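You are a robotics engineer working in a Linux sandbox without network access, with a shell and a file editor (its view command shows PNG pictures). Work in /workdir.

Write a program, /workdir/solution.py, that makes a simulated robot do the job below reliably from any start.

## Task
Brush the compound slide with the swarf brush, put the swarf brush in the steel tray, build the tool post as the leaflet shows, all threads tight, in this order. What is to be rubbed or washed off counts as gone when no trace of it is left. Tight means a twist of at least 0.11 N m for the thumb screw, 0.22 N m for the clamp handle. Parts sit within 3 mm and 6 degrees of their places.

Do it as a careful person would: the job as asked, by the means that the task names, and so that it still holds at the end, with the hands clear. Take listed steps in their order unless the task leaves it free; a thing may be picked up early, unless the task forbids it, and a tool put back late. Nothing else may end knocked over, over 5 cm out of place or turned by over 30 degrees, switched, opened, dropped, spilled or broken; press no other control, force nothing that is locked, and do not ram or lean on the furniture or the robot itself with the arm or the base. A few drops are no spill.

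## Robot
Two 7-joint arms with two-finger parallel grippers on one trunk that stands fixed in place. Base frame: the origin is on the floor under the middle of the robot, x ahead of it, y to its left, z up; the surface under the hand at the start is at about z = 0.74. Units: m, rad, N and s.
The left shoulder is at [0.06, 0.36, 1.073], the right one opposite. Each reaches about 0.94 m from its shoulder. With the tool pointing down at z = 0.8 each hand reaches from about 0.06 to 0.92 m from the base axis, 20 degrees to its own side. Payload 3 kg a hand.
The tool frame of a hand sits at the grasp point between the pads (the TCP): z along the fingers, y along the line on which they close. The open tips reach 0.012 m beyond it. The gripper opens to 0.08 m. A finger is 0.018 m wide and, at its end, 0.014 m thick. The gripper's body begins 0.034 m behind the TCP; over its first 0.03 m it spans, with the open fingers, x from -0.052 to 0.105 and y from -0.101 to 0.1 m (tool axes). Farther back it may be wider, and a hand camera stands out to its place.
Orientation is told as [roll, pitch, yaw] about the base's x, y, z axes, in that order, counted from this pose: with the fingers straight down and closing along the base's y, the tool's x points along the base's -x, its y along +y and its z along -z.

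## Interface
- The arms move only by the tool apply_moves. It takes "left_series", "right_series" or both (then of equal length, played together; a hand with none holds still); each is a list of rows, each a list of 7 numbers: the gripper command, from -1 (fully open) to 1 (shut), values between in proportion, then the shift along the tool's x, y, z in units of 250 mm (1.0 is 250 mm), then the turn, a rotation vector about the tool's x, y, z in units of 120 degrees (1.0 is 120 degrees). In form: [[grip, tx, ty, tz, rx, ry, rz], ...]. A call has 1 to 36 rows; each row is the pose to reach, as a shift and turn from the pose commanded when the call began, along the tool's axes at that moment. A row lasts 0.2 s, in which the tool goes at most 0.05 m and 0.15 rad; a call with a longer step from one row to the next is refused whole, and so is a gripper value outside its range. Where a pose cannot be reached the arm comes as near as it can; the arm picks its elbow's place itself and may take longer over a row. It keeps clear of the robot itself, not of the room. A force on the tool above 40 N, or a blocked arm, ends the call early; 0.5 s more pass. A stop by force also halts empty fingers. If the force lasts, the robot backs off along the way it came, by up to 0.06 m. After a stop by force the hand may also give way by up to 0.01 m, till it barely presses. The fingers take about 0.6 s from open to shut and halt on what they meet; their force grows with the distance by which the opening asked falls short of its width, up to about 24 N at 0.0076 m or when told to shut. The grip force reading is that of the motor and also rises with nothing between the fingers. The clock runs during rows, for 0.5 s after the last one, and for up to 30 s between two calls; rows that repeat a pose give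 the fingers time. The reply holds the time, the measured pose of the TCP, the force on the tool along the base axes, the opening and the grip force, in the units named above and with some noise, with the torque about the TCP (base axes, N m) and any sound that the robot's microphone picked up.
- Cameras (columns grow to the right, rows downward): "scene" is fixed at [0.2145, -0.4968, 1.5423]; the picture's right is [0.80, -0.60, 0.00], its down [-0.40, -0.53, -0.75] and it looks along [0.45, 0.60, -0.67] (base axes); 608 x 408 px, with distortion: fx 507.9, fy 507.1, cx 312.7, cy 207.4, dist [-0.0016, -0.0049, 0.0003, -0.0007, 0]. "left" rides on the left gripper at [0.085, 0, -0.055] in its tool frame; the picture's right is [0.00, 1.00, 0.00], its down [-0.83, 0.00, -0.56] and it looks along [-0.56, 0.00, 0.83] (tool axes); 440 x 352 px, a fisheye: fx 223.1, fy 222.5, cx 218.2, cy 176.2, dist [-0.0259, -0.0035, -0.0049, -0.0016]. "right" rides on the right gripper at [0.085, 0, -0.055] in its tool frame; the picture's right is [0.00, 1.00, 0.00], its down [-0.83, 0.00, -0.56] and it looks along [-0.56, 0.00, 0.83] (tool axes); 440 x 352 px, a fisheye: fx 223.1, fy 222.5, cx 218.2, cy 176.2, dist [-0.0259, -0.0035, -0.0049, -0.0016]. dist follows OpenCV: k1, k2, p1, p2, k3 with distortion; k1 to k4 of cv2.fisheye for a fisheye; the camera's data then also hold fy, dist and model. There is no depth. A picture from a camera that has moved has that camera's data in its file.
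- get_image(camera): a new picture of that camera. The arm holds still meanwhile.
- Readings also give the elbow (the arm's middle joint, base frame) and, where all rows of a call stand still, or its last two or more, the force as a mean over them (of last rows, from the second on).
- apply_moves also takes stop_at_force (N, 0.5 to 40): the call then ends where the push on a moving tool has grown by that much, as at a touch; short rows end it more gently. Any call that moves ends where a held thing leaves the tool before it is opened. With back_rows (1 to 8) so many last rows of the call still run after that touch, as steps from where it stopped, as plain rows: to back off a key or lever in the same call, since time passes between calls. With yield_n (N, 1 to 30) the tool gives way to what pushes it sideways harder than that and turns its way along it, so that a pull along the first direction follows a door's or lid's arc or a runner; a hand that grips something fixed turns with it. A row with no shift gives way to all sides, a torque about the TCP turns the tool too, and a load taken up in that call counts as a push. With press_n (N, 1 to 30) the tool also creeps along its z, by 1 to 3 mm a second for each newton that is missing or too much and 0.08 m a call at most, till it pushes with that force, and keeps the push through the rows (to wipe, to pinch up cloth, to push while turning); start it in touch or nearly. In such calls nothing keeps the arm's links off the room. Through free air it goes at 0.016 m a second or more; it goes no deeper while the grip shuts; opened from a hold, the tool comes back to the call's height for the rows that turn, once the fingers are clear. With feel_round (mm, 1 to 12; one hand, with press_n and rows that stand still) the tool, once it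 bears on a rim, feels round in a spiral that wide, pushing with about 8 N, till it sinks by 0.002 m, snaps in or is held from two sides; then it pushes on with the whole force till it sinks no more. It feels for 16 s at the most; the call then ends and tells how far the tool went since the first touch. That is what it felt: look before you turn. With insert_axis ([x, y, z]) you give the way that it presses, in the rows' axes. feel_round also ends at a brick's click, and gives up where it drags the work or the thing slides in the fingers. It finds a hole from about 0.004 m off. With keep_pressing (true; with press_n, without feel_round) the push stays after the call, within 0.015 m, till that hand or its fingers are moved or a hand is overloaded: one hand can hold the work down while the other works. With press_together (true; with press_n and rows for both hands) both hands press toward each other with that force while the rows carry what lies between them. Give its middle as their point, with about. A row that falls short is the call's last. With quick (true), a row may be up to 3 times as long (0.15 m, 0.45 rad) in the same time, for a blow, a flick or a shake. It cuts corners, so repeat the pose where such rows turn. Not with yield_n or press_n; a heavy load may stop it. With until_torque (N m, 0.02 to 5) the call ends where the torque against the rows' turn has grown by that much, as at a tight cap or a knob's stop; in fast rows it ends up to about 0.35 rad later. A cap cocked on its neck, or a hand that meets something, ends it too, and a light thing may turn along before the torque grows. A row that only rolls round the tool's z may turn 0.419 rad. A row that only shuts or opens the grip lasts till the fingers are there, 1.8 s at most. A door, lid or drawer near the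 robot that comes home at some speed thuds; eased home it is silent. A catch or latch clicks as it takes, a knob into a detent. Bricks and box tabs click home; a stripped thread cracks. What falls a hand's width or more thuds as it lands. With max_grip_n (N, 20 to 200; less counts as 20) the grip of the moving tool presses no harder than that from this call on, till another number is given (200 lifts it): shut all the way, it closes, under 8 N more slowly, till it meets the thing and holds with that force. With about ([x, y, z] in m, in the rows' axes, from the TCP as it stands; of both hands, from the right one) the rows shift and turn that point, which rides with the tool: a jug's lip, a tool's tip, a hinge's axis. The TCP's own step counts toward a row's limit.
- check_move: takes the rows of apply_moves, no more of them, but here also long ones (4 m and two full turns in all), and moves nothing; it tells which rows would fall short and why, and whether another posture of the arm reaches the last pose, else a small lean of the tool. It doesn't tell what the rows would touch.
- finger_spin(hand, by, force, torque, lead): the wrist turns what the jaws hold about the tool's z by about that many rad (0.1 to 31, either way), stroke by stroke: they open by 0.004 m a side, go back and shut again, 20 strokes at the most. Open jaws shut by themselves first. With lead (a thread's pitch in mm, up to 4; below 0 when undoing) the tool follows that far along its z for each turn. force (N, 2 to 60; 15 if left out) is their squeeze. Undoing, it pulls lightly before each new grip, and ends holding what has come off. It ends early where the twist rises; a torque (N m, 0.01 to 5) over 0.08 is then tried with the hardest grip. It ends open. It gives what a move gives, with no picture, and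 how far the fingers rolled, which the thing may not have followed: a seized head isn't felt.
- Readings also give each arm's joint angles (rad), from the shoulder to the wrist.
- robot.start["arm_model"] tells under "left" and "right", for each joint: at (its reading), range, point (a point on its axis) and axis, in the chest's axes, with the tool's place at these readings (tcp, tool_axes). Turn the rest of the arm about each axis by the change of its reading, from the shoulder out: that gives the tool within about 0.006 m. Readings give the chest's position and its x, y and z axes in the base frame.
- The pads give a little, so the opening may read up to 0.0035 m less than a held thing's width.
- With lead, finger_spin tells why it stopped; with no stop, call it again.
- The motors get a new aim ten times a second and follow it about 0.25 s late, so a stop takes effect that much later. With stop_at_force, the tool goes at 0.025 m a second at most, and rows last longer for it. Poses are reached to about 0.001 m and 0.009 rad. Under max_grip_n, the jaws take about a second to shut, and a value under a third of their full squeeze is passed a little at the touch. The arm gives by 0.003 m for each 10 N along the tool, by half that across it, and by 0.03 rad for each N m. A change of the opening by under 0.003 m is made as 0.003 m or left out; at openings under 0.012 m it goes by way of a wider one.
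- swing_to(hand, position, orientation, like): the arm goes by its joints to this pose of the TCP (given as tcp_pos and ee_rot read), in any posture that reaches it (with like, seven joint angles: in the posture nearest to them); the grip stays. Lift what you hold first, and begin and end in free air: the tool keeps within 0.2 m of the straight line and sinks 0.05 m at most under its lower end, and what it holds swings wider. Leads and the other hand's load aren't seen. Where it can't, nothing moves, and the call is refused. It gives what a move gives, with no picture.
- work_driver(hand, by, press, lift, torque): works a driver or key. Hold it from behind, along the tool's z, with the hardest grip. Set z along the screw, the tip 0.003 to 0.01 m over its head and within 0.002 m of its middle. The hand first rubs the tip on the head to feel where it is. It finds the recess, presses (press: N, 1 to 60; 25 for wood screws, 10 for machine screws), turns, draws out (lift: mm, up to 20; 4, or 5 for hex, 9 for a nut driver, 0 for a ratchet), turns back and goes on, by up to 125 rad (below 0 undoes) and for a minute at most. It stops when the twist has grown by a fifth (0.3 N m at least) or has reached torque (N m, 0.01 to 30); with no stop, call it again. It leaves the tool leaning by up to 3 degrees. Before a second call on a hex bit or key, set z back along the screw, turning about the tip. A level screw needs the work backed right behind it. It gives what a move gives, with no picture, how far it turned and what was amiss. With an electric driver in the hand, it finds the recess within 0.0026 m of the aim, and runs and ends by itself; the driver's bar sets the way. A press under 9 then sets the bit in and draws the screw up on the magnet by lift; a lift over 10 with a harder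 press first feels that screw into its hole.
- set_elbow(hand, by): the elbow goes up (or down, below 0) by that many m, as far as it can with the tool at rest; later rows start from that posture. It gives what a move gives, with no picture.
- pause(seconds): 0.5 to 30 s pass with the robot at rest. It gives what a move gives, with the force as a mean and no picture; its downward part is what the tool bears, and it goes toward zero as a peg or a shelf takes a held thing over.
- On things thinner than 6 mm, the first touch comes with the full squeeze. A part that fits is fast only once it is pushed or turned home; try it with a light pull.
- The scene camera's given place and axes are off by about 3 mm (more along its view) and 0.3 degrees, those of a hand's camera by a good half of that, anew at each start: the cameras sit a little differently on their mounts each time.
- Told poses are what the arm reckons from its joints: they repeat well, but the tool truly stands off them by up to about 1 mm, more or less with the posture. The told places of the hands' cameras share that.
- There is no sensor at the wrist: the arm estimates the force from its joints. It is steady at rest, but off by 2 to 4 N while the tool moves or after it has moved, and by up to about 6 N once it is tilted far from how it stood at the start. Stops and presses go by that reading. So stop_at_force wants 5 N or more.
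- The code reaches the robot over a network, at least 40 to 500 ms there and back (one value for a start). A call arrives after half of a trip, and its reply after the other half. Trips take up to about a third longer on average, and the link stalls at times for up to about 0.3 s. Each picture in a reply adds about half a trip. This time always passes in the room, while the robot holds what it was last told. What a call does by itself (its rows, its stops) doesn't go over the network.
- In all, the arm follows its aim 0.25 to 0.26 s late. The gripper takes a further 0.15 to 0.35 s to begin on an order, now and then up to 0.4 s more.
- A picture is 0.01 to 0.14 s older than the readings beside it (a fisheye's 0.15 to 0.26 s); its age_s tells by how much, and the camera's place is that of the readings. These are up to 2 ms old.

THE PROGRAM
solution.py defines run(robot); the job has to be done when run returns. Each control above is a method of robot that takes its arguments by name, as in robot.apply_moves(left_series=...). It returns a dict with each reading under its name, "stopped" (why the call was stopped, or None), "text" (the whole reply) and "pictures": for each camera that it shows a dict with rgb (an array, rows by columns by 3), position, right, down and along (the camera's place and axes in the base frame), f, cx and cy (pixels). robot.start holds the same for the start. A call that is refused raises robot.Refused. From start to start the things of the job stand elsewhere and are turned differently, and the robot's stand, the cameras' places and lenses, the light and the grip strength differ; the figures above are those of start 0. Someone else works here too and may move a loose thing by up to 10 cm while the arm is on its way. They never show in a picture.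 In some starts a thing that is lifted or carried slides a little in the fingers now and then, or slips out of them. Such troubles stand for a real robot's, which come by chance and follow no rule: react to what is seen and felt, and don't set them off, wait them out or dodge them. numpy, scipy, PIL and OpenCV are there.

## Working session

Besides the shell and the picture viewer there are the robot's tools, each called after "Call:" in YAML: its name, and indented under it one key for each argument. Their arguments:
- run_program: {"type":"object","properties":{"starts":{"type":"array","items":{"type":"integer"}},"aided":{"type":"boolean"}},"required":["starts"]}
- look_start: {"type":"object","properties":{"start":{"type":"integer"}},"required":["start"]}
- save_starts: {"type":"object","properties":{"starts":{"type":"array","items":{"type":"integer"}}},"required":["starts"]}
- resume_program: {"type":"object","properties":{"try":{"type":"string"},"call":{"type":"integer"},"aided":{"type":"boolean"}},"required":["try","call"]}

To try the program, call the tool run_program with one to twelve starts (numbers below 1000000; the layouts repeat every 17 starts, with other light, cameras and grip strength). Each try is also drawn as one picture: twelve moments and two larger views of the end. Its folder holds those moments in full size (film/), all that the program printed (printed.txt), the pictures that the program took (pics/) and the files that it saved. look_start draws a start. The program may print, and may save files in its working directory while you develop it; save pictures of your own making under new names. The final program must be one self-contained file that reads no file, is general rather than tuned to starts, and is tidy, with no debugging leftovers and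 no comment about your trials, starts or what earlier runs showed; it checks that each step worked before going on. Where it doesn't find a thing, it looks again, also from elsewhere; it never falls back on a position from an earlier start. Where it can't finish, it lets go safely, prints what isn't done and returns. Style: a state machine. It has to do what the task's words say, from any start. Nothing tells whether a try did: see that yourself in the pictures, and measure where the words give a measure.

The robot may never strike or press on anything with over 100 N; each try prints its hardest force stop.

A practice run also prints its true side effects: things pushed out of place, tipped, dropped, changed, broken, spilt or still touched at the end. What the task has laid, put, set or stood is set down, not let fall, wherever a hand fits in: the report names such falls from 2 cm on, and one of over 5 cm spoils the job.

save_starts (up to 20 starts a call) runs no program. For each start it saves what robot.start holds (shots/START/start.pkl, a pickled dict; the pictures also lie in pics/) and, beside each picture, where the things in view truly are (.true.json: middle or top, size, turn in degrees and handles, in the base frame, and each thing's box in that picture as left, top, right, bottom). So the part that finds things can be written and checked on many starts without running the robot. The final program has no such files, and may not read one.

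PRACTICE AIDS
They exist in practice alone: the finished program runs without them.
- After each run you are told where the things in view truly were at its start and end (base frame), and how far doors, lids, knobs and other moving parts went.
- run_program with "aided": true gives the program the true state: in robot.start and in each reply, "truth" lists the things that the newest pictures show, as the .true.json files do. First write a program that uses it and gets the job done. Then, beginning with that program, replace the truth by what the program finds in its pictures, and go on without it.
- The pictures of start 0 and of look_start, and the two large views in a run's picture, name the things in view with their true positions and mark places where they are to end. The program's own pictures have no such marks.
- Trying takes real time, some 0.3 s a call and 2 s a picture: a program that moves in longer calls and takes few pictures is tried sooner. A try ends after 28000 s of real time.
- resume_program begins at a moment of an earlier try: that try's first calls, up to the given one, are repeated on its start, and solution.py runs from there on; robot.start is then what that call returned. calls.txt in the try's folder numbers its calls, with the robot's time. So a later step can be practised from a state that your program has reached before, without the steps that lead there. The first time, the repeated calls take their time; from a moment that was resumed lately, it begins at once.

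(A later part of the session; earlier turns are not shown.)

```bash
cd /workdir && cat src/a_*.py src/b_*.py src/c_*.py
```

```text
"""Brush the compound slide, put the brush in the tray and build the four-way tool post.

Lengths are in mm and angles in degrees, except where they pass to or from the robot.
A pose is a 4 x 4 matrix; most helpers also take stacks of poses.
"""
import itertools
from collections import Counter
from dataclasses import dataclass
from enum import Enum, auto
from functools import cache, cached_property

import cv2
import numpy as np
from scipy import ndimage
from scipy.spatial.transform import Rotation

inv = np.linalg.inv
UP = np.array([0.0, 0.0, 1.0])


class Setback(Exception):
    """A step did not work out; looking again and trying anew may help."""


# ---------------------------------------------------------------- geometry

def shift(x=0.0, y=0.0, z=0.0):
    pose = np.eye(4)
    pose[:3, 3] = x, y, z
    return pose


def spin(vector):
    """The pose that turns by a rotation vector in radians."""
    pose = np.eye(4)
    pose[:3, :3] = Rotation.from_rotvec(vector).as_matrix()
    return pose


def turn(axis, degrees):
    return spin(np.eye(3)['xyz'.index(axis)] * np.radians(degrees))


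def apply(pose, points):
    return np.asarray(points, float) @ np.swapaxes(pose[..., :3, :3], -1, -2) + pose[..., None, :3, 3]


def point_in(pose, point):
    return pose[..., :3, :3] @ np.asarray(point, float) + pose[..., :3, 3]


def nudged(pose, step):
    """The pose shifted by step[:3] and turned about its own origin by step[3:] (radians)."""
    result = spin(step[3:]) @ pose
    result[:3, 3] = pose[:3, 3] + step[:3]
    return result


def step_between(start, end):
    return np.r_[end[:3, 3] - start[:3, 3], Rotation.from_matrix(end[:3, :3] @ start[:3, :3].T).as_rotvec()]


def twirled(pose, point, degrees):
    """The pose turned about the vertical through a point."""
    return shift(*point) @ turn('z', degrees) @ shift(*-point) @ pose


def dot(first, second):
    return np.einsum('...i,...i', first, second)


def norm(vectors):
    return np.sqrt(dot(vectors, vectors))


def unit(vectors):
    return vectors / (norm(vectors)[..., None] + 1e-12)


def angle_between(first, second):
    return np.degrees(np.arccos(np.clip(dot(unit(first), unit(second)), -1, 1)))


def heading(pose):
    return np.degrees(np.arctan2(pose[1, 0], pose[0, 0]))


def ticks(half, spacing):
    """Evenly spread middles of the pieces of [-half, half]."""
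    count = max(1, round(2 * half / spacing))
    return (np.arange(count) + 0.5) * 2 * half / count - half


def circle(radius, spacing):
    angles = ticks(np.pi, min(spacing / radius, 0.55))
    return np.stack([np.cos(angles), np.sin(angles), 0 * angles], 1)


# ---------------------------------------------------------------- shapes

@dataclass
class Shape:
    """A block, a rod along its z or a ball, with round holes (x, y, radius) through its z faces."""
    form: str
    pose: np.ndarray
    half: np.ndarray
    look: str
    holes: tuple = ()

    def moved(self, pose):
        return Shape(self.form, pose @ self.pose, self.half, self.look, self.holes)

    def corners(self):
        return apply(self.pose, np.array(list(itertools.product((-1, 1), repeat=3))) * self.half)

    def creases(self, spacing):
        """Rows of point, tangent and the two face normals along the sharp edges."""
        rows, axes = [], np.eye(3)
        if self.form == 'block':
            for i, a, b in itertools.product(range(3), (-1, 1), (-1, 1)):
                first, second = a * axes[i - 1], b * axes[i - 2]
                rows += [((first + second) * self.half + t * axes[i], axes[i], first, second)
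                         for t in ticks(self.half[i], spacing)]
        for face in (UP, -UP):
            if self.form == 'rod':
                rows += [((out + face) * self.half, np.cross(UP, out), out, face)
                         for out in circle(self.half[0], spacing)]
            for x, y, radius in self.holes:
                rows += [((x, y, 0) + out * radius + face * self.half, np.cross(UP, out), face, face)
                         for out in circle(radius, spacing)]
        return self._placed(np.reshape(rows, (-1, 4, 3)))

    def limbs(self, eye, spacing):
        """Rows like those of creases where a round surface turns away from the eye."""
        eye, radius = point_in(inv(self.pose), eye), self.half[0]
        toward = eye * (1, 1, self.form == 'ball')
        if self.form == 'block' or norm(toward) <= radius:
            return np.zeros((0, 4, 3))
        cosine, toward = radius / norm(toward), unit(toward)
        side = unit(np.cross(toward + (1e-6, 0, 0), UP))
        if self.form == 'rod':
            outs = cosine * toward + np.sqrt(1 - cosine ** 2) * np.array([side, -side])
            rows = [(out * radius + t * UP, UP, out + toward, out - toward)
                    for out in outs for t in ticks(self.half[2], spacing)]
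        else:
            ring = circle(radius, spacing) @ [side, np.cross(toward, side), toward]
            rows = [(out * radius, np.cross(toward, out), out + toward, out - toward)
                    for out in cosine * toward + np.sqrt(1 - cosine ** 2) * ring]
        return self._placed(np.array(rows))

    def skin(self, spacing):
        """Rows of point and normal all over the surface; a normal is as long as its patch is large."""
        rows, axes, (radius, _, height) = [], np.eye(3), self.half
        if self.form == 'ball':
            rings = [(np.sqrt(1 - z * z), z) for z in ticks(1, spacing / radius)]
            outs = [out * wide + z * UP for wide, z in rings for out in circle(radius, spacing)]
            rows = [(out * radius, out * 4 * np.pi * radius ** 2 / len(outs)) for out in outs]
        elif self.form == 'rod':
            spots = list(itertools.product(circle(radius, spacing), ticks(height, spacing)))
            rows = [(out * radius + z * UP, out * 4 * np.pi * radius * height / len(spots)) for out, z in spots]
        for i in {'block': (0, 1, 2), 'rod': (2,), 'ball': ()}[self.form]:
            spots = list(itertools.product(ticks(self.half[i - 2], spacing), ticks(self.half[i - 1], spacing)))
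            area = 4 * self.half[i - 1] * self.half[i - 2] / len(spots)
            for (u, v), sign in itertools.product(spots, (-1, 1)):
                if self.form == 'block' or np.hypot(u, v) < radius:
                    rows.append((u * axes[i - 2] + v * axes[i - 1] + sign * axes[i] * self.half, sign * area * axes[i]))
        return self._placed(np.reshape(rows, (-1, 2, 3)))

    def looks_at(self, points):
        """The look of points on the surface: the mouth of a hole is just a shade."""
        local, looks = apply(inv(self.pose), points), np.full(len(points), self.look, object)
        for x, y, radius in self.holes:
            looks[np.hypot(local[:, 0] - x, local[:, 1] - y) < radius] = 'shade'
        return looks.astype(str)

    def _placed(self, rows):
        rows = rows @ self.pose[:3, :3].T
        rows[:, 0] += self.pose[:3, 3]
        return rows

    def span(self, origins, directions):
        """How far along each ray the shape begins and ends; it is missed where the end comes first."""
        start = (origins - self.pose[:3, 3]) @ self.pose[:3, :3]
        way = directions @ self.pose[:3, :3] + 1e-9
        near, far = -np.inf, np.inf
        for i in {'block': (0, 1, 2), 'rod': (2,), 'ball': ()}[self.form]:
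            middle, width = -start[..., i] / way[..., i], np.abs(self.half[i] / way[..., i])
            near, far = np.maximum(near, middle - width), np.minimum(far, middle + width)
        if self.form != 'block':
            curved = np.array([1.0, 1.0, self.form == 'ball'])
            a, b, c = (way * way) @ curved, (way * start) @ curved, (start * start) @ curved - self.half[0] ** 2
            square = b * b - a * c
            width = np.where(square > 0, np.sqrt(np.abs(square)), -np.inf)
            near, far = np.maximum(near, (-b - width) / a), np.minimum(far, (-b + width) / a)
        return near, far

    def distance(self, points):
        """Distance from the surface, below zero inside."""
        local = np.abs((points - self.pose[:3, 3]) @ self.pose[:3, :3])
        if self.form == 'ball':
            return norm(local) - self.half[0]
        beyond = local - self.half
        if self.form == 'rod':
            beyond = np.stack([np.hypot(local[..., 0], local[..., 1]) - self.half[0], beyond[..., 2]], -1)
        return norm(np.maximum(beyond, 0)) + np.minimum(beyond.max(-1), 0)


def block(xs, ys, zs, look, holes=()):
    limits = np.array([xs, ys, zs], float)
    middle = limits.mean(1)
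    holes = tuple((x - middle[0], y - middle[1], radius) for x, y, radius in holes)
    return Shape('block', shift(*middle), np.abs(limits[:, 1] - middle), look, holes)


def rod(start, end, radius, look, bore=0.0):
    start, end = np.array(start, float), np.array(end, float)
    pose = shift(*(start + end) / 2)
    pose[:3, :3] = Rotation.align_vectors([end - start], [UP])[0].as_matrix()
    return Shape('rod', pose, np.array([radius, radius, norm(end - start) / 2]), look, ((0, 0, bore),) if bore else ())


def post(zs, radius, look, bore=0.0, at=(0, 0)):
    return rod((*at, zs[0]), (*at, zs[1]), radius, look, bore)


def ball(middle, radius, look):
    return Shape('ball', shift(*middle), np.full(3, float(radius)), look)


# ---------------------------------------------------------------- the things of the job

@dataclass(eq=False)
class Kind:
    """The build of one sort of thing, in its own frame: z up when it stands as it is meant to.

    It rests on a flat top at the tilts in rests, and may be met at those in leans; a tilt is about y, or a
    pair about y and x. It looks the same again after a turn of repeat about z, which is 0 for round things.
    """
    name: str
    shapes: list
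    spacing: float = 3.0
    rests: tuple = (0,)
    leans: tuple = ()
    repeat: float = 360

    @cached_property
    def creases(self):
        return np.concatenate([shape.creases(self.spacing) for shape in self.shapes])

    @cached_property
    def skin(self):
        """Surface points, their normals and the look at each."""
        patches = [shape.skin(self.spacing) for shape in self.shapes]
        looks = np.concatenate([shape.looks_at(rows[:, 0]) for shape, rows in zip(self.shapes, patches)])
        points, normals = np.concatenate(patches).transpose(1, 0, 2)
        bare = np.min([shape.distance(points + 0.3 * unit(normals)) for shape in self.shapes], 0) > 0
        return points[bare], normals[bare], looks[bare]

    @cached_property
    def radius(self):
        return max(norm(shape.corners()).max() for shape in self.shapes)


@dataclass(eq=False)
class Thing:
    kind: Kind
    pose: np.ndarray

    @property
    def place(self):
        return self.pose[:3, 3]

    def shapes(self):
        return [shape.moved(self.pose) for shape in self.kind.shapes]

    def outline(self, eye):
        """Rows of point, tangent and two normals along all lines that may show as edges."""
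        eye = point_in(inv(self.pose), eye)
        rows = np.concatenate([self.kind.creases] + [s.limbs(eye, self.kind.spacing) for s in self.kind.shapes])
        rows = rows @ self.pose[:3, :3].T
        rows[:, 0] += self.place
        return rows


def board_shapes():
    shapes = [block((-140, 140), (-360, 360), (-15, 0), 'board'),
              block((-99, -71), (-125.6, 34.4), (0, 15.5), 'fixture', [(*at, 4.1) for at in RACK_HOLES]),
              block((-99, -71), (-169.6, -141.6), (0, 7.5), 'fixture', [(*PIN_STAND, 4.2)]),
              post((0, 9), 5.7, 'fixture', at=HANDLE_PEG)]
    shapes += [post((0, 8), 5.1, 'fixture', at=at) for at in PEGS]
    for x, y in itertools.product((-1, 1), repeat=2):
        shapes += [block((25 + 14 * x, 25 + 44 * x), (-10.3 + 74 * y, -10.3 + 84 * y), (0, 5.5), 'fixture'),
                   block((25 + 34 * x, 25 + 44 * x), (-10.3 + 54 * y, -10.3 + 74 * y), (0, 5.5), 'fixture')]
    for (x, y), along in itertools.product(((35, 231.5), (40, -200.3)), (-25, 25)):
        shapes.append(block((x + along - 4, x + along + 4), (y - 13, y + 13), (0, 7), 'fixture'))
    return shapes + [block((-105.5, -64.5), (y - 4, y + 4), (0, 6), 'fixture') for y in (122, 227)]


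def turning_tool(colour):
    return Kind(f'{colour} tool', [block((-52, 44), (-6, 6), (-6, 6), colour),
                                   block((44, 56), (-5, 6), (-6, 5), 'tip')], 4)


RACK_HOLES = [(-85, 20.4), (-85, -23.6), (-85, -67.6), (-85, -111.6)]
PIN_STAND = (-85, -155.6)
PEGS = [(-85, -205.6), (-85, -257.8), (-85, -312.6)]
HANDLE_PEG = (21.3, -275.2)
PIN_HOLE = (-19, -19)
SCREW_HOLES = [(22.5, 22.5), (-22.5, -22.5), (22.5, -22.5), (-22.5, 22.5)]

TABLE = Kind('table', [block((-200, 400), (-800, 800), (-50, -15), 'table')], 50)
LEAFLET = Kind('leaflet', [block((-211, 211), (0, 302), (-2, 0), 'paper').moved(foot @ turn('x', 62))
                           for foot in (turn('z', -90), shift(284) @ turn('z', 90))], 12)
BOARD = Kind('board', board_shapes(), 7)
TRAY = Kind('tray', [block((-136, 136), (-37, 37), (0, 4), 'tray')]
            + [block((-130, 130), (34 * side, 37 * side), (4, 18), 'tray') for side in (-1, 1)]
            + [block((133 * side, 136 * side), (-31, 31), (4, 18), 'tray') for side in (-1, 1)], 8, repeat=180)
SLIDE = Kind('compound slide', [
    block((-105, 45), (-35, 35), (-13, 0), 'slide', [(*PIN_HOLE, 4.2)]),
    block((-101, 41), (-30.5, 30.5), (-26, -13), 'dark'),
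    post((0, 70.5), 6, 'chrome'),
    rod((-105, 0, -12), (-121.5, 0, -12), 12, 'chrome'),
    block((-135, -129), (-29, 29), (-16.5, -7.5), 'chrome'),
    rod((-135, 22.3, -12), (-165, 22.3, -12), 4, 'chrome')], 5)
BRUSH = Kind('swarf brush', [
    block((-103, 3), (-8.2, 8.2), (-5, 5), 'green'),
    block((3, 19), (-17.5, 17.5), (-5.6, 5.6), 'green'),
    block((19, 46), (-18.5, 18.5), (-7, 7), 'ferrule'),
    block((46, 98), (-18, 18), (-6, 6), 'bristle')], 4)
PIN = Kind('index pin', [post((-10.5, 10.5), 3.6, 'chrome')], 1.6, (0, 90), (45,), 0)
SLEEVE = Kind('centre sleeve', [post((-20.5, 20.5), 9.6, 'brass', 6.4)], 3, (0, 90), (25, 65), 0)
TURRET = Kind('tool turret', [
    block((-29, 29), (-29, 29), (7, 21), 'dark', [(0, 0, 10.1)] + [(*at, 4) for at in SCREW_HOLES]),
    block((-16, 16), (-16, 16), (-10, 7), 'dark'),
    block((-29, 29), (-29, 29), (-21, -10), 'dark', [(0, 0, 10.1)])],
    4, (0,), (15,), 90)
RED_TOOL, BLUE_TOOL = turning_tool('red'), turning_tool('blue')
SCREW = Kind('thumb screw', [post((-5.6, 5.4), 8.7, 'chrome'), post((-35.5, -5.6), 3.6, 'dark')],
             2.5, (0, 80.2, 180), (50, 65, 95, 110), 0)
WASHER = Kind('thrust washer', [post((-1.7, 1.7), 12.8, 'brass', 6.1)], 2.5, (0,), (25, 50), 0)
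COLLAR = Kind('spacing collar', [post((-6.8, 6.8), 11.6, 'chrome', 6.3)], 2.5, (0, 90), (22, 45, 68), 0)
HANDLE = Kind('clamp handle', [
    post((-18, 0), 13.7, 'dark'),
    post((0, 18), 12.1, 'dark'),
    rod((12, 0, 10.9), (62, 0, 23.2), 3.4, 'chrome'),
    ball((70, 0, 26), 9.7, 'dark')], 3, (), (5, 40, (0, 90), (0, -90), (-9, 90), (-9, -90)))
REVERSIBLE = (PIN, SLEEVE, WASHER, COLLAR)

# Where the board's holes and pegs hold parts upright.
STANDS = {SCREW: [shift(*at, 36) for at in RACK_HOLES], PIN: [shift(*PIN_STAND, 10.5)],
          SLEEVE: [shift(*PEGS[0], 20.5)], WASHER: [shift(*PEGS[1], 8.6)], COLLAR: [shift(*PEGS[2], 7)],
          HANDLE: [shift(*HANDLE_PEG, 19)]}


# ---------------------------------------------------------------- cameras

# Log brightness, blue over red and green over both, all as against the board: mean and spread.
COLOUR_AXES = np.float32([[1 / 3, -1, -0.5], [1 / 3, 0, 1], [1 / 3, 1, -0.5]])
LOOKS = {
    'board': ((0.0, 0.0, 0.0), (0.2, 0.04, 0.012)),
    'table': ((-0.46, 0.09, -0.07), (0.17, 0.08, 0.014)),
    'fixture': ((-0.55, -0.17, -0.025), (0.4, 0.13, 0.03)),
    'hand': ((-0.3, 0.3, -0.07), (0.6, 0.2, 0.05)),
    'paper': ((0.25, 0.38, -0.06), (0.3, 0.08, 0.03)),
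    'tray': ((-0.5, 0.4, -0.05), (0.3, 0.07, 0.02)),
    'slide': ((-0.05, 0.39, -0.06), (0.4, 0.06, 0.02)),
    'chrome': ((0.0, 0.25, -0.06), (0.4, 0.16, 0.035)),
    'dark': ((-0.9, 0.22, -0.05), (0.45, 0.14, 0.035)),
    'brass': ((-0.55, -0.5, 0.12), (0.5, 0.25, 0.07)),
    'bristle': ((-1.2, 0.15, -0.04), (0.35, 0.12, 0.03)),
    'ferrule': ((-0.55, -0.11, 0.04), (0.25, 0.12, 0.03)),
    'green': ((-0.6, 0.4, 0.36), (0.3, 0.14, 0.14)),
    'red': ((-0.55, -0.5, -0.38), (0.35, 0.2, 0.1)),
    'blue': ((-0.45, 0.95, -0.16), (0.35, 0.25, 0.04)),
    'tip': ((-0.35, -0.05, 0.02), (0.45, 0.25, 0.07)),
}


def likelihood(colours, means, spreads):
    """Log likelihood of the colours under a long-tailed law, and their squared misfit."""
    misfit = ((colours - means) / spreads) ** 2 @ np.ones(3, np.float32)
    return -np.log(spreads) @ np.ones(3, np.float32) - 3.5 * np.log1p(misfit / 4), misfit


class Lens:
    """A hand's fisheye camera, and how it truly sits on its mount."""

    def __init__(self, picture):
        self.focus = np.array([picture['f'], picture['fy']])
        self.centre = np.array([picture['cx'], picture['cy']])
        self.bend = np.r_[np.array(picture['dist'])[::-1], 1]
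        self.pose = np.eye(4)
        height, width = picture['rgb'].shape[:2]
        flat = (np.dstack(np.meshgrid(np.arange(width), np.arange(height))) - self.centre) / self.focus
        angles = np.linspace(0, 1.25, 200)
        off = np.interp(norm(flat)[..., None], angles * np.polyval(self.bend, angles ** 2), angles)
        self.rays = np.dstack([unit(flat) * np.sin(off), np.cos(off)])
        self.usable = off[..., 0] < 0.98

    def project(self, points):
        aside = norm(points[..., :2])[..., None] + 1e-9
        off = np.minimum(np.arctan2(aside, points[..., 2:]), 1.3)
        return points[..., :2] * (off * np.polyval(self.bend, off * off) / aside) * self.focus + self.centre


def sample(image, pixels, outside=0.0):
    """The image's values at pixel places of any shape, interpolated."""
    flat = np.ascontiguousarray(pixels, np.float32).reshape(-1, 2)
    padded = np.zeros((len(flat) // 1024 + 1, 1024, 2), np.float32)
    padded.reshape(-1, 2)[:len(flat)] = flat
    values = cv2.remap(image, padded, None, cv2.INTER_LINEAR, borderValue=(outside,) * 3)
    return values.reshape(-1, *image.shape[2:])[:len(flat)].reshape(pixels.shape[:-1] + image.shape[2:])


class View:
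    """One picture of a hand's camera; hand is the gripper as it stood, which hides part of the room."""

    def __init__(self, picture, lens, hand):
        self.lens, self.hand = lens, hand
        self.told = shift(*np.array(picture['position']) * 1000)
        self.told[:3, :3] = Rotation.from_matrix(np.array([picture[k] for k in ('right', 'down', 'along')]).T).as_matrix()
        self.rgb = cv2.GaussianBlur(picture['rgb'].astype(np.float32), (0, 0), 0.6)

    @property
    def pose(self):
        return self.told @ self.lens.pose

    @property
    def eye(self):
        return self.pose[:3, 3]

    def project(self, points):
        pose = self.pose
        return self.lens.project((points - pose[:3, 3]) @ pose[:3, :3])

    def gradients(self, points):
        """How the pixel of each point moves with its x, y and z: shape (..., 3, 2)."""
        return (self.project(points[..., None, :] + 0.1 * np.eye(3)) - self.project(points)[..., None, :]) / 0.1

    def shows(self, points, things):
        """Which points lie in the picture with none of the things in front of them."""
        shown = sample(self.lens.usable.astype(np.float32), self.project(points)) > 0.99
        if not shown.any():
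            return shown
        reach = norm(self.eye - points)
        ways = (self.eye - points) / reach[:, None]
        for shape in (shape for thing in [self.hand, *things] for shape in thing.shapes()):
            toward = shape.pose[:3, 3] - self.eye
            close = shown & (toward @ toward - (ways @ toward) ** 2 < shape.half @ shape.half)
            if close.any():
                near, far = shape.span(points[close], ways[close])
                shown[close] = ~((near < far) & (far > 0) & (near < reach[close] - 20))
        return shown

    def expect(self, things):
        """Take note of what the known things should look like here, so that anything else stands out."""
        self.depth = np.where(self.lens.usable, 1e4, 0).astype(np.float32)
        looks = np.full(self.depth.shape, len(LOOKS))
        eye, rays = self.eye, self.lens.rays @ self.pose[:3, :3].T
        for shape in (shape for thing in [self.hand, *things] for shape in thing.shapes()):
            toward = shape.pose[:3, 3] - eye
            beside = toward @ toward - shape.half @ shape.half
            close = np.nonzero(rays @ toward > (np.sqrt(beside) if beside > 0 else -np.inf))
            near, far = shape.span(eye, rays[close])
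            hit = (near < far) & (near > 0) & (near < self.depth[close])
            close = close[0][hit], close[1][hit]
            self.depth[close], looks[close] = near[hit], list(LOOKS).index(shape.look)
        where = {look: looks == i for i, look in enumerate(LOOKS)}
        colours = np.log(self.rgb + 10) @ COLOUR_AXES
        means, spreads = np.array([*LOOKS.values(), LOOKS['hand']], np.float32)[looks].transpose(2, 0, 1, 3)
        choices = (where['board'] & (self.depth < 450), where['board'] | where['table'], self.lens.usable)
        reference = next(pixels for pixels in choices if pixels.sum() > 3000)
        self.colours = colours - np.median((colours - means)[reference], 0)
        off = self.colours - means
        for look, tighter in (('board', (0.8, 0.9, 0.9)), ('table', (0.8, 0.55, 0.9))):
            plain = (where[look] & (norm(off / spreads) < 3.5)).astype(np.float32)
            local = cv2.blur(off * plain[..., None], (25, 25)) / (cv2.blur(plain, (25, 25))[..., None] + 0.03)
            means[where[look]] += local[where[look]]
            spreads[where[look]] *= np.float32(tighter)
        self.expected, misfit = likelihood(self.colours, means, spreads)
        even = (ndimage.maximum_filter(looks, 4) == ndimage.minimum_filter(looks, 4)) & (looks < len(LOOKS))
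        self.telling = np.float32(np.where(even, 1, 0.4) * ~where['paper'])
        self.on_table = where['table']
        shade, odd = np.clip((means - self.colours)[..., 0] / 0.3 - 0.4, -1, 0.5), np.clip(misfit / 5 - 1, -1, 1)
        mirror = np.maximum(np.maximum(shade, 0.3 * odd), np.where(self.on_table, 0, -0.3))
        self.evidences = {look: np.float32(value * self.telling)
                          for look, value in (('shade', shade), ('odd', odd), ('mirror', mirror))}

    def evidence(self, look):
        """Per pixel, from -1 to 1: does it show this look rather than what was expected?"""
        if look not in self.evidences:
            likely, misfit = likelihood(self.colours, *np.float32(LOOKS[look]))
            value = np.clip(np.minimum((likely - self.expected) / 2.5, 1.3 - misfit / 7), -1, 1)
            if look in ('dark', 'chrome'):
                value[self.on_table] = np.maximum(value, 0.3 * self.evidences['odd'])[self.on_table]
            self.evidences[look] = np.float32(value * self.telling)
        return self.evidences[look]
```

```bash
cd /workdir && cat src/d_*.py src/e_*.py src/f_*.py
```

```text
# ---------------------------------------------------------------- fitting models to pictures

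@dataclass
class Edges:
    """Points of a thing's outline in one view, with the picture's edges found across each."""
    points: np.ndarray
    slopes: np.ndarray
    offsets: np.ndarray
    strengths: np.ndarray

    def match(self, moved, width):
        """For an outline moved by so many pixels: where the edges near it lie, and how sure that is."""
        weights = self.strengths * np.exp(-0.5 * ((self.offsets - moved[:, None]) / width) ** 2)
        total = weights.sum(1) + 1e-9
        return (weights * self.offsets).sum(1) / total, total / (total + 0.5)


def find_edges(view, thing, things, reach):
    points, tangents, first, second = thing.outline(view.eye).transpose(1, 0, 2)
    facing = np.array([dot(normal, view.eye - points) > 0 for normal in (first, second)])
    outward = unit(first + second)
    keep = facing.any(0)
    keep[keep] = view.shows((points + 0.4 * outward)[keep], things)
    points, tangents, outward = points[keep], tangents[keep], outward[keep]
    gradients = view.gradients(points)
    along = np.einsum('ni,nij->nj', tangents, gradients)
    across = unit(along[:, ::-1] * (1, -1))
    across *= np.where(np.einsum('ni,nij,nj->n', outward, gradients, across) < 0, -1, 1)[:, None]
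    steps = np.arange(-reach - 1.0, reach + 1.1, 0.5)
    lines = view.project(points)[:, None] + steps[:, None] * across[:, None]
    profile = sum(sample(view.rgb, lines + side * unit(along)[:, None]) for side in (-0.8, 0.8))
    level = profile.mean((1, 2))[:, None] + 100
    rise = norm(profile[:, 2:] - profile[:, :-2]) / level
    before, peak, after = rise[:, :-2], rise[:, 1:-1], rise[:, 2:]
    offsets = steps[2:-2] + 0.25 * np.clip((after - before) / np.maximum(2 * peak - before - after, 1e-6), -1, 1)
    strengths = (peak > before) * (peak >= after) * peak ** 2 / (peak ** 2 + 0.08 ** 2)
    strengths *= np.minimum(norm(along) / 0.5, 1)[:, None]
    return Edges(points, np.einsum('nij,nj->ni', gradients, across), offsets, strengths)


FREE = np.array([8, 8, 8, 0.3, 0.3, 0.3])
LEVEL = np.array([8, 8, 0.05, 0.001, 0.001, 0.3])
MOUNT = np.array([1.5, 1.5, 1.5, 0.005, 0.005, 0.005])


def pivoting(thing, pivot, spreads):
    """The slack of a thing that shifts along and turns about the axes of the pivot by about so much."""
    axes = pivot[:3, :3]
    steps = np.block([[axes, np.cross(axes.T, thing.place - pivot[:3, 3]).T], [0 * axes, axes]]) * spreads
    return steps @ steps.T


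def fit(slack, views, others, reaches=(5, 3, 2)):
    """Move things and lenses until outlines lie on the pictures' edges.

    slack gives for each how far it is likely off: three shifts and three turns, or a 6 x 6 covariance.
    Returns the share of the outlines that has found an edge.
    """
    movers = list(slack)
    slots = {mover: slice(6 * i, 6 * i + 6) for i, mover in enumerate(movers)}
    anchors = {mover: mover.pose if isinstance(mover, Thing) else np.eye(4) for mover in movers}
    things = [mover for mover in movers if isinstance(mover, Thing)]
    scene = things + [thing for thing in others if thing not in slack]
    stiffness = np.zeros((6 * len(movers),) * 2)
    for mover, spread in slack.items():
        stiffness[slots[mover], slots[mover]] = inv(np.diag(spread ** 2) if spread.ndim == 1 else spread)
    for reach in reaches:
        found, blocks = [], []
        for view, thing in itertools.product(views, things):
            edges = find_edges(view, thing, scene, reach)
            rows = np.zeros((len(edges.points), len(stiffness)))
            rows[:, slots[thing]] = np.c_[edges.slopes, np.cross(edges.points - thing.place, edges.slopes)]
            if view.lens in slack:
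                axes, turning = view.told[:3, :3], np.cross(edges.points - view.eye, edges.slopes)
                rows[:, slots[view.lens]] = -np.c_[edges.slopes @ axes, turning @ axes]
            found.append(edges)
            blocks.append(rows)
        edges = Edges(*(np.concatenate([getattr(e, name) for e in found]) for name in Edges.__annotations__))
        rows, step = np.concatenate(blocks), np.zeros(len(stiffness))
        if not len(rows):
            return 0.0
        strayed = np.concatenate([step_between(anchors[mover], mover.pose) for mover in movers])
        for width in np.geomspace(0.6 * reach, max(0.2 * reach, 0.6), 10):
            targets, sureness = edges.match(rows @ step, width)
            weighted = rows.T * sureness / 4
            step = np.linalg.solve(weighted @ rows + stiffness, weighted @ targets - stiffness @ strayed)
        for mover in movers:
            mover.pose = nudged(mover.pose, step[slots[mover]])
    return 1.5 * edges.match(rows @ step, 0.7)[1].mean()


# ---------------------------------------------------------------- the gripper, in its tool frame

WIDE_OPEN = 80.0
BACK_OFF = 28
PAD_MIDDLE, PAD_HALF = np.array([0, 2.9]), np.array([8.5, 8.5])
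PADS = Kind('pads', [block((-8.6, 8.6), (40.3 * side, 49.4 * side), (-6.2, 9.4), 'hand') for side in (-1, 1)], 2)
HOUSING = [block((-20.5, 20.5), (-101, 101), (-107, -34), 'hand'), block((-52, -20), (-15, 15), (-78, -45), 'hand')]
CAMERA = block((-13, 13), (-15, 15), (-28, 0), 'hand').moved(shift(85, 0, -55) @ turn('y', -34))
BODY = Kind('hand', HOUSING + [
    CAMERA, CAMERA.moved(shift(z=-BACK_OFF)), post((-125, -109), 90, 'hand'),
    block((-30, 30), (-12, 12), (-10, 0), 'hand').moved(shift(52, 0, -77) @ turn('y', -19))], 11)
BODY_POINTS = np.vstack([BODY.skin[0][BODY.skin[1][:, 2] > -1], BODY.creases[BODY.creases[:, 2:, 2].max(1) > 0.5, 0]])


def hand_kind(opening):
    """What a hand's own camera sees of it."""
    shapes, inner = list(HOUSING), opening / 2
    for side in (-1, 1):
        slant = block((-9, 9), (-6, 6), (-15, 15), 'hand').moved(shift(0, side * (inner + 14), -14) @ turn('x', 35 * side))
        shapes += [block((-9, 9), (side * inner, side * (inner + 14)), (-9, 12.2), 'hand'), slant,
                   block((-10, 10), (side * (inner + 10), side * (inner + 27)), (-34, -24), 'hand')]
    return Kind('hand', shapes)


def finger_points(shut, opened):
    """Points round the room that the fingers need to come in along z and to go between two openings."""
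    inner, outer = shut / 2 + 1, opened / 2 + 14
    profile = [(y, 12.2) for y in np.linspace(inner, outer, 5)] + [(inner, z) for z in (4, -4, -12, -23)]
    profile += [(outer + wider, z) for wider, z in ((0, 6), (0, -1), (4, -8), (9, -15), (13, -23), (13, -30))]
    return np.array([(x, y * side, z) for x in (-9, -3, 3, 9) for y, z in profile for side in (-1, 1)])


# ---------------------------------------------------------------- finding things

class Terrain:
    """The height of the things' tops over each square millimetre round a middle point."""
    HALF = np.array([350, 700])

    def __init__(self, middle, things):
        self.corner = np.round(middle[:2]) - self.HALF
        self.top = np.zeros(2 * self.HALF, np.float32)
        self.widened = {0: self.top}
        for shape in (shape for thing in things for shape in thing.shapes()):
            corners = shape.corners()[:, :2] - self.corner
            low, high = (np.clip(c, 0, 2 * self.HALF).astype(int) for c in (corners.min(0), corners.max(0) + 1))
            top = self.top[low[0]:high[0], low[1]:high[1]]
            if shape.form == 'block' and min(shape.half[:2]) > 100 and shape.pose[2, 2] > 0.9999:
                outline = cv2.convexHull(np.int32(np.round(corners - low)[:, ::-1]))
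                np.maximum(top, cv2.fillConvexPoly(top * 0, outline, shape.pose[2, 3] + shape.half[2]), out=top)
            elif top.size:
                starts = np.dstack([*np.mgrid[low[0]:high[0], low[1]:high[1]], np.full(top.shape, 2000.0)])
                near, far = shape.span(starts + (*self.corner, 0), -UP)
                np.maximum(top, np.where(near < far, 2000 - near, 0), out=top)

    def height(self, points, margin=0):
        """The highest top within the margin of each point."""
        if margin not in self.widened:
            disc = np.hypot(*np.mgrid[-margin:margin + 1, -margin:margin + 1]) <= margin + 0.3
            self.widened[margin] = cv2.dilate(self.top, disc.astype(np.uint8))
        cells = np.clip(points[..., :2] - self.corner + 0.5, 0, 2 * self.HALF - 1).astype(int)
        return self.widened[margin][cells[..., 0], cells[..., 1]]

    def settled(self, kind, poses):
        """The poses moved straight up or down until the thing touches."""
        solid = kind.skin[0][kind.skin[2] != 'shade']
        points = apply(poses, solid[thinned(len(solid), 250)])
        poses = poses.copy()
        poses[:, 2, 3] += (self.height(points) - points[..., 2]).max(1)
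        return poses


def thinned(count, most):
    return np.random.default_rng(0).permutation(count)[:most]


def nearest_views(views, point, count):
    """The views that show a point best."""
    def worth(view):
        toward = point - view.eye
        return (sample(view.depth, view.project(point)) > norm(toward) - 30) * (unit(toward) @ view.pose[:3, 2]) / norm(toward)
    return sorted(views, key=worth, reverse=True)[:count]


def support(kind, poses, views, detail=10):
    """For each pose: the area in mm2 that speaks for it less that against it, and the area in sight.

    Bright steel shows as such only where it mirrors the room; where it mirrors the table it hardly stands out.
    """
    chosen = thinned(len(kind.skin[0]), int(detail * max(kind.radius, 40)))
    points, normals, looks = (column[chosen] for column in kind.skin)
    patches = norm(normals) * len(kind.skin[0]) / len(chosen)
    points, normals = apply(poses, points), unit(normals) @ np.swapaxes(poses[:, :3, :3], 1, 2)
    weights = np.array([norm(view.eye - points[0, 0]) ** -2 for view in views])
    gained, shown = 0, 0
    for view, weight in zip(views, weights / weights.sum()):
        back = unit(view.eye - points)
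        facing = np.maximum(dot(normals, back), 0)
        pixels, dim = view.project(points), 2 * facing * normals[..., 2] < back[..., 2]
        areas = weight * patches * facing * (sample(view.depth, pixels) > norm(points - view.eye) - 6)
        for look in np.unique(looks):
            here = looks == look
            values = sample(view.evidence(look), pixels[:, here])
            if look == 'chrome':
                values = np.where(dim[:, here], sample(view.evidence('mirror'), pixels[:, here]), values)
            gained = gained + (areas[:, here] * values).sum(1)
        shown = shown + areas.sum(1)
    return gained, shown


class Spots:
    """Places just over the table top where several views agree on a look that was not expected."""

    def __init__(self, views, terrain, board):
        xs, ys = np.mgrid[-196:200:2.0, -500:500:2.0]
        self.floor = apply(board.pose, np.dstack([xs, ys, 0 * xs]))
        self.floor[..., 2] = terrain.height(self.floor)
        self.layers = []
        for height in (4, 11, 22, 42):
            points, sights = self.floor + height * UP, []
            for view in views:
                close = np.nonzero(norm(points - view.eye) < 330)
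                pixels, reach = view.project(points[close]), norm(points[close] - view.eye)
                sights.append((view, close, pixels, (sample(view.depth, pixels) > reach - 6) * (200 / reach) ** 2))
            self.layers.append(sights)

    def best(self, shape, look):
        """The middles of the patches of this shape's size that have most of the look."""
        maps = []
        for sights in self.layers:
            gained, weight = np.zeros((2, *self.floor.shape[:2]), np.float32)
            for view, close, pixels, weights in sights:
                gained[close] += weights * sample(view.evidence(look), pixels)
                weight[close] += weights
            maps.append(ndimage.gaussian_filter((gained - 0.3) / (weight + 0.3), 0.2 * np.median(shape.half)))
        merit, spots = np.max(maps, 0) + 0.65, []
        for _ in range({'chrome': 10, 'odd': 10, 'dark': 3, 'brass': 4}.get(look, 1)):
            spot = self.floor[np.unravel_index(merit.argmax(), merit.shape)]
            peak = merit.max()
            if peak <= 0:
                break
            for _ in range(5):
                around = norm((self.floor - spot)[..., :2]) < max(1.2 * shape.half.max(), 10)
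                weights = np.maximum(merit[around] - peak / 2, 1e-6)
                spot = weights @ self.floor[around] / weights.sum()
            merit[around] = 0
            spots.append(spot)
        return spots


def tilted(tilt):
    about_y, about_x = tilt if isinstance(tilt, tuple) else (tilt, 0)
    return turn('y', about_y) @ turn('x', about_x)


def orientations(kind):
    """All the ways that a thing may lie, about 15 degrees apart."""
    poses = []
    for tilt in (*kind.rests, *kind.leans):
        upright = tilt in (0, 180)
        headings = np.arange(0, (kind.repeat or 1) if upright else 360, 10 if kind.radius > 45 else 15)
        poses += [turn('z', angle) @ tilted(tilt) for angle in headings]
    return np.array(poses)


def climb(kind, pose, views, terrain, stride):
    """A pose near this one that the views speak for more."""
    moves = [(x, y, 0, 0, 0, z) for x, y, z in itertools.product((0, -1, 1), repeat=3)]
    if kind.leans:
        moves += [(x * way, y * way, 0, y, -x, 0) for x, y, _ in circle(1, 0.8) for way in (-0.5, 0, 0.5)]
    moves = np.array(moves) * np.repeat([1, 1.5 / kind.radius], 3)
    step = stride
    for _ in range(12):
        poses = np.array([nudged(pose, move * step) for move in moves])
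        poses = terrain.settled(kind, poses) if terrain else poses
        best = np.argmax(support(kind, poses, views, 3.75)[0])
        pose, step = poses[best], step if best else step / 2
        if step < stride / 5:
            break
    return pose


def guesses(kind, shape, spot, views, terrain):
    """The few most likely poses of a thing, one shape of which shows at this spot."""
    stride = 1.2 * kind.spacing
    turned = orientations(kind) @ shift(*-shape.pose[:3, 3])
    reach = range(-1, 2) if len(turned) > 60 else range(-2, 3)
    poses = np.array([shift(*spot + (stride * x, stride * y, 0)) @ turned for x in reach for y in reach])
    poses = terrain.settled(kind, poses.reshape(-1, 4, 4))
    poses = poses[np.argsort(-support(kind, poses, views, 2)[0])]
    chosen = []
    while len(poses) and len(chosen) < 3:
        chosen.append(climb(kind, poses[0], views, terrain, stride / 1.5))
        axis = 2 if kind.repeat == 0 else 0
        poses = poses[angle_between(poses[:, :3, axis], poses[0, :3, axis]) > 28]
    return np.array(chosen)


def level_out(thing, terrain):
    """Put a thing that nearly rests flat on what is under it exactly so; tell whether it does."""
    kind, axis = thing.kind, thing.pose[:3, 2]
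    tilt = angle_between(axis, UP)
    tilts = [*kind.rests, *(180 - rest for rest in kind.rests if kind in REVERSIBLE)]
    for rest in tilts:
        if abs(tilt - rest) < min(250 / kind.radius, 15) and (kind is not SCREW or abs(tilt - rest) < 6):
            pose = nudged(thing.pose, np.r_[0, 0, 0, unit(np.cross(UP, axis)) * np.radians(rest - tilt)])
            points = apply(pose, np.concatenate([kind.creases[:, 0], kind.skin[0]]))
            lowest = points[:, 2].min()
            floors = terrain.height(points[points[:, 2] < lowest + 0.7])
            floor = floors[np.argmin(np.abs(floors - lowest))]
            if abs(floor - lowest) < 3 and np.mean(np.abs(floors - floor) < 1) > 0.3:
                thing.pose = shift(z=floor - lowest) @ pose
                return True
    return False


def stand_up(thing, board):
    """Put a round thing that is nearly upright on one of its stands exactly so; tell whether it is."""
    axis = thing.pose[:3, 2] * (np.sign(thing.pose[2, 2]) if thing.kind in REVERSIBLE else 1)
    for stand in STANDS.get(thing.kind, []) if thing.kind.repeat == 0 and angle_between(axis, UP) < 12 else []:
        off = point_in(board.pose, stand[:3, 3]) - thing.place
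        if norm(off) < 3.5:
            thing.pose = nudged(thing.pose, np.r_[0, 0, off[2], np.cross(axis, UP)])
            return True
    return False


def refine(thing, views, scene, terrain, reaches=(5, 3, 2)):
    """Fit a loose thing to the views; returns how well the edges and the colours bear it out."""
    tilting = 0.6 if thing.kind.leans else 0.04
    outlined = fit({thing: FREE * (1, 1, 0.3, tilting, tilting, 1)}, views, scene, reaches)
    if stand_up(thing, scene[0]) or level_out(thing, terrain):
        outlined = fit({thing: LEVEL}, views, scene, (3, 2))
    return outlined, *coloured(thing, views)


def coloured(thing, views):
    """The area that speaks for the thing by its colours, and what share that is of the area in sight."""
    (gained,), (shown,) = support(thing.kind, thing.pose[None], views)
    return gained, gained / (shown + 1)


def convincing(outlined, share):
    return outlined > 0.5 and share > 0 and outlined + 0.5 * share > 0.67


def overlap(first, second):
    points = np.vstack([apply(first.pose, first.kind.skin[0]), [shape.pose[:3, 3] for shape in first.shapes()]])
    return min(shape.distance(points).min() for shape in second.shapes()) < -2


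def on_stand(kind, stand, views):
    """The most likely pose of a thing that is on this stand."""
    poses = stand @ np.array([turn('z', angle) for angle in np.arange(0, kind.repeat or 1, 5)])
    return poses[[np.argmax(support(kind, poses, views)[0])]]


def search(wanted, views, scene, any_look=False):
    """Find things of the wanted kinds, as many of each as it is listed, among what the scene doesn't explain."""
    for view in views:
        view.expect(scene)
    board = scene[0]
    terrain = Terrain(board.place, scene)
    bare = Terrain(board.place, [Thing(Kind('board', BOARD.shapes[:1] + TABLE.shapes), board.pose)])
    spots, offers = Spots(views, terrain, board), []
    for kind in dict.fromkeys(wanted):
        ground = bare if kind.radius > 130 else terrain
        leads = [(shape, spot) for shape in kind.shapes if shape is kind.shapes[0] or shape.form == 'ball'
                 for spot in spots.best(shape, 'odd' if any_look else shape.look)]
        leads += [(None, board.pose @ stand) for stand in STANDS.get(kind, [])]
        for shape, lead in leads:
            best_views = nearest_views(views, lead + 10 * UP if shape else lead[:3, 3], 5)
            poses = guesses(kind, shape, lead, best_views[:3], ground) if shape else on_stand(kind, lead, best_views)
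            gained = support(kind, poses, best_views)[0]
            for pose in poses[gained > max(0.5 * gained.max(), 0)]:
                thing = Thing(kind, pose)
                outlined, gained, share = refine(thing, best_views, scene, terrain, (14, 9, 5, 3, 2) if kind.radius > 100 else (5, 3, 2))
                offered(thing, outlined, gained, share)
                if convincing(outlined, share):
                    offers.append((gained / share * (share + 0.2) * (outlined - 0.3) ** 2, thing))
    found, missing = [], list(wanted)
    for _, thing in sorted(offers, key=lambda offer: -offer[0]):
        if thing.kind in missing and not any(overlap(thing, other) or overlap(other, thing) for other in found):
            found.append(thing)
            missing.remove(thing.kind)
    return found


def best_rectangle(views, shade, face, poses):
    """The pose at which a block's upper face has most of a shade within its rim, as against just outside it."""
    points, _, first, second = face.creases(45).transpose(1, 0, 2)
    upper = np.maximum(first @ face.pose[:3, 2], second @ face.pose[:3, 2]) > 0.9
    points, outward = points[upper], (first + second - face.pose[:3, 2])[upper]
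    contrast = 0
    for view in views:
        image = cv2.GaussianBlur(view.rgb @ np.float32(shade), (0, 0), 2.5)
        inner, outer = (sample(image, view.project(apply(poses, points + side * outward))) for side in (-14, 14))
        contrast = contrast + np.clip(inner - outer, -20, 60).mean(1)
    return poses[np.argmax(contrast)], contrast.max() / len(views)


def spread_over(xs, ys, height, headings):
    places = np.array([shift(x, y, height) for x in xs for y in ys])
    return (places[:, None] @ np.array([turn('z', angle) for angle in headings])).reshape(-1, 4, 4)
```

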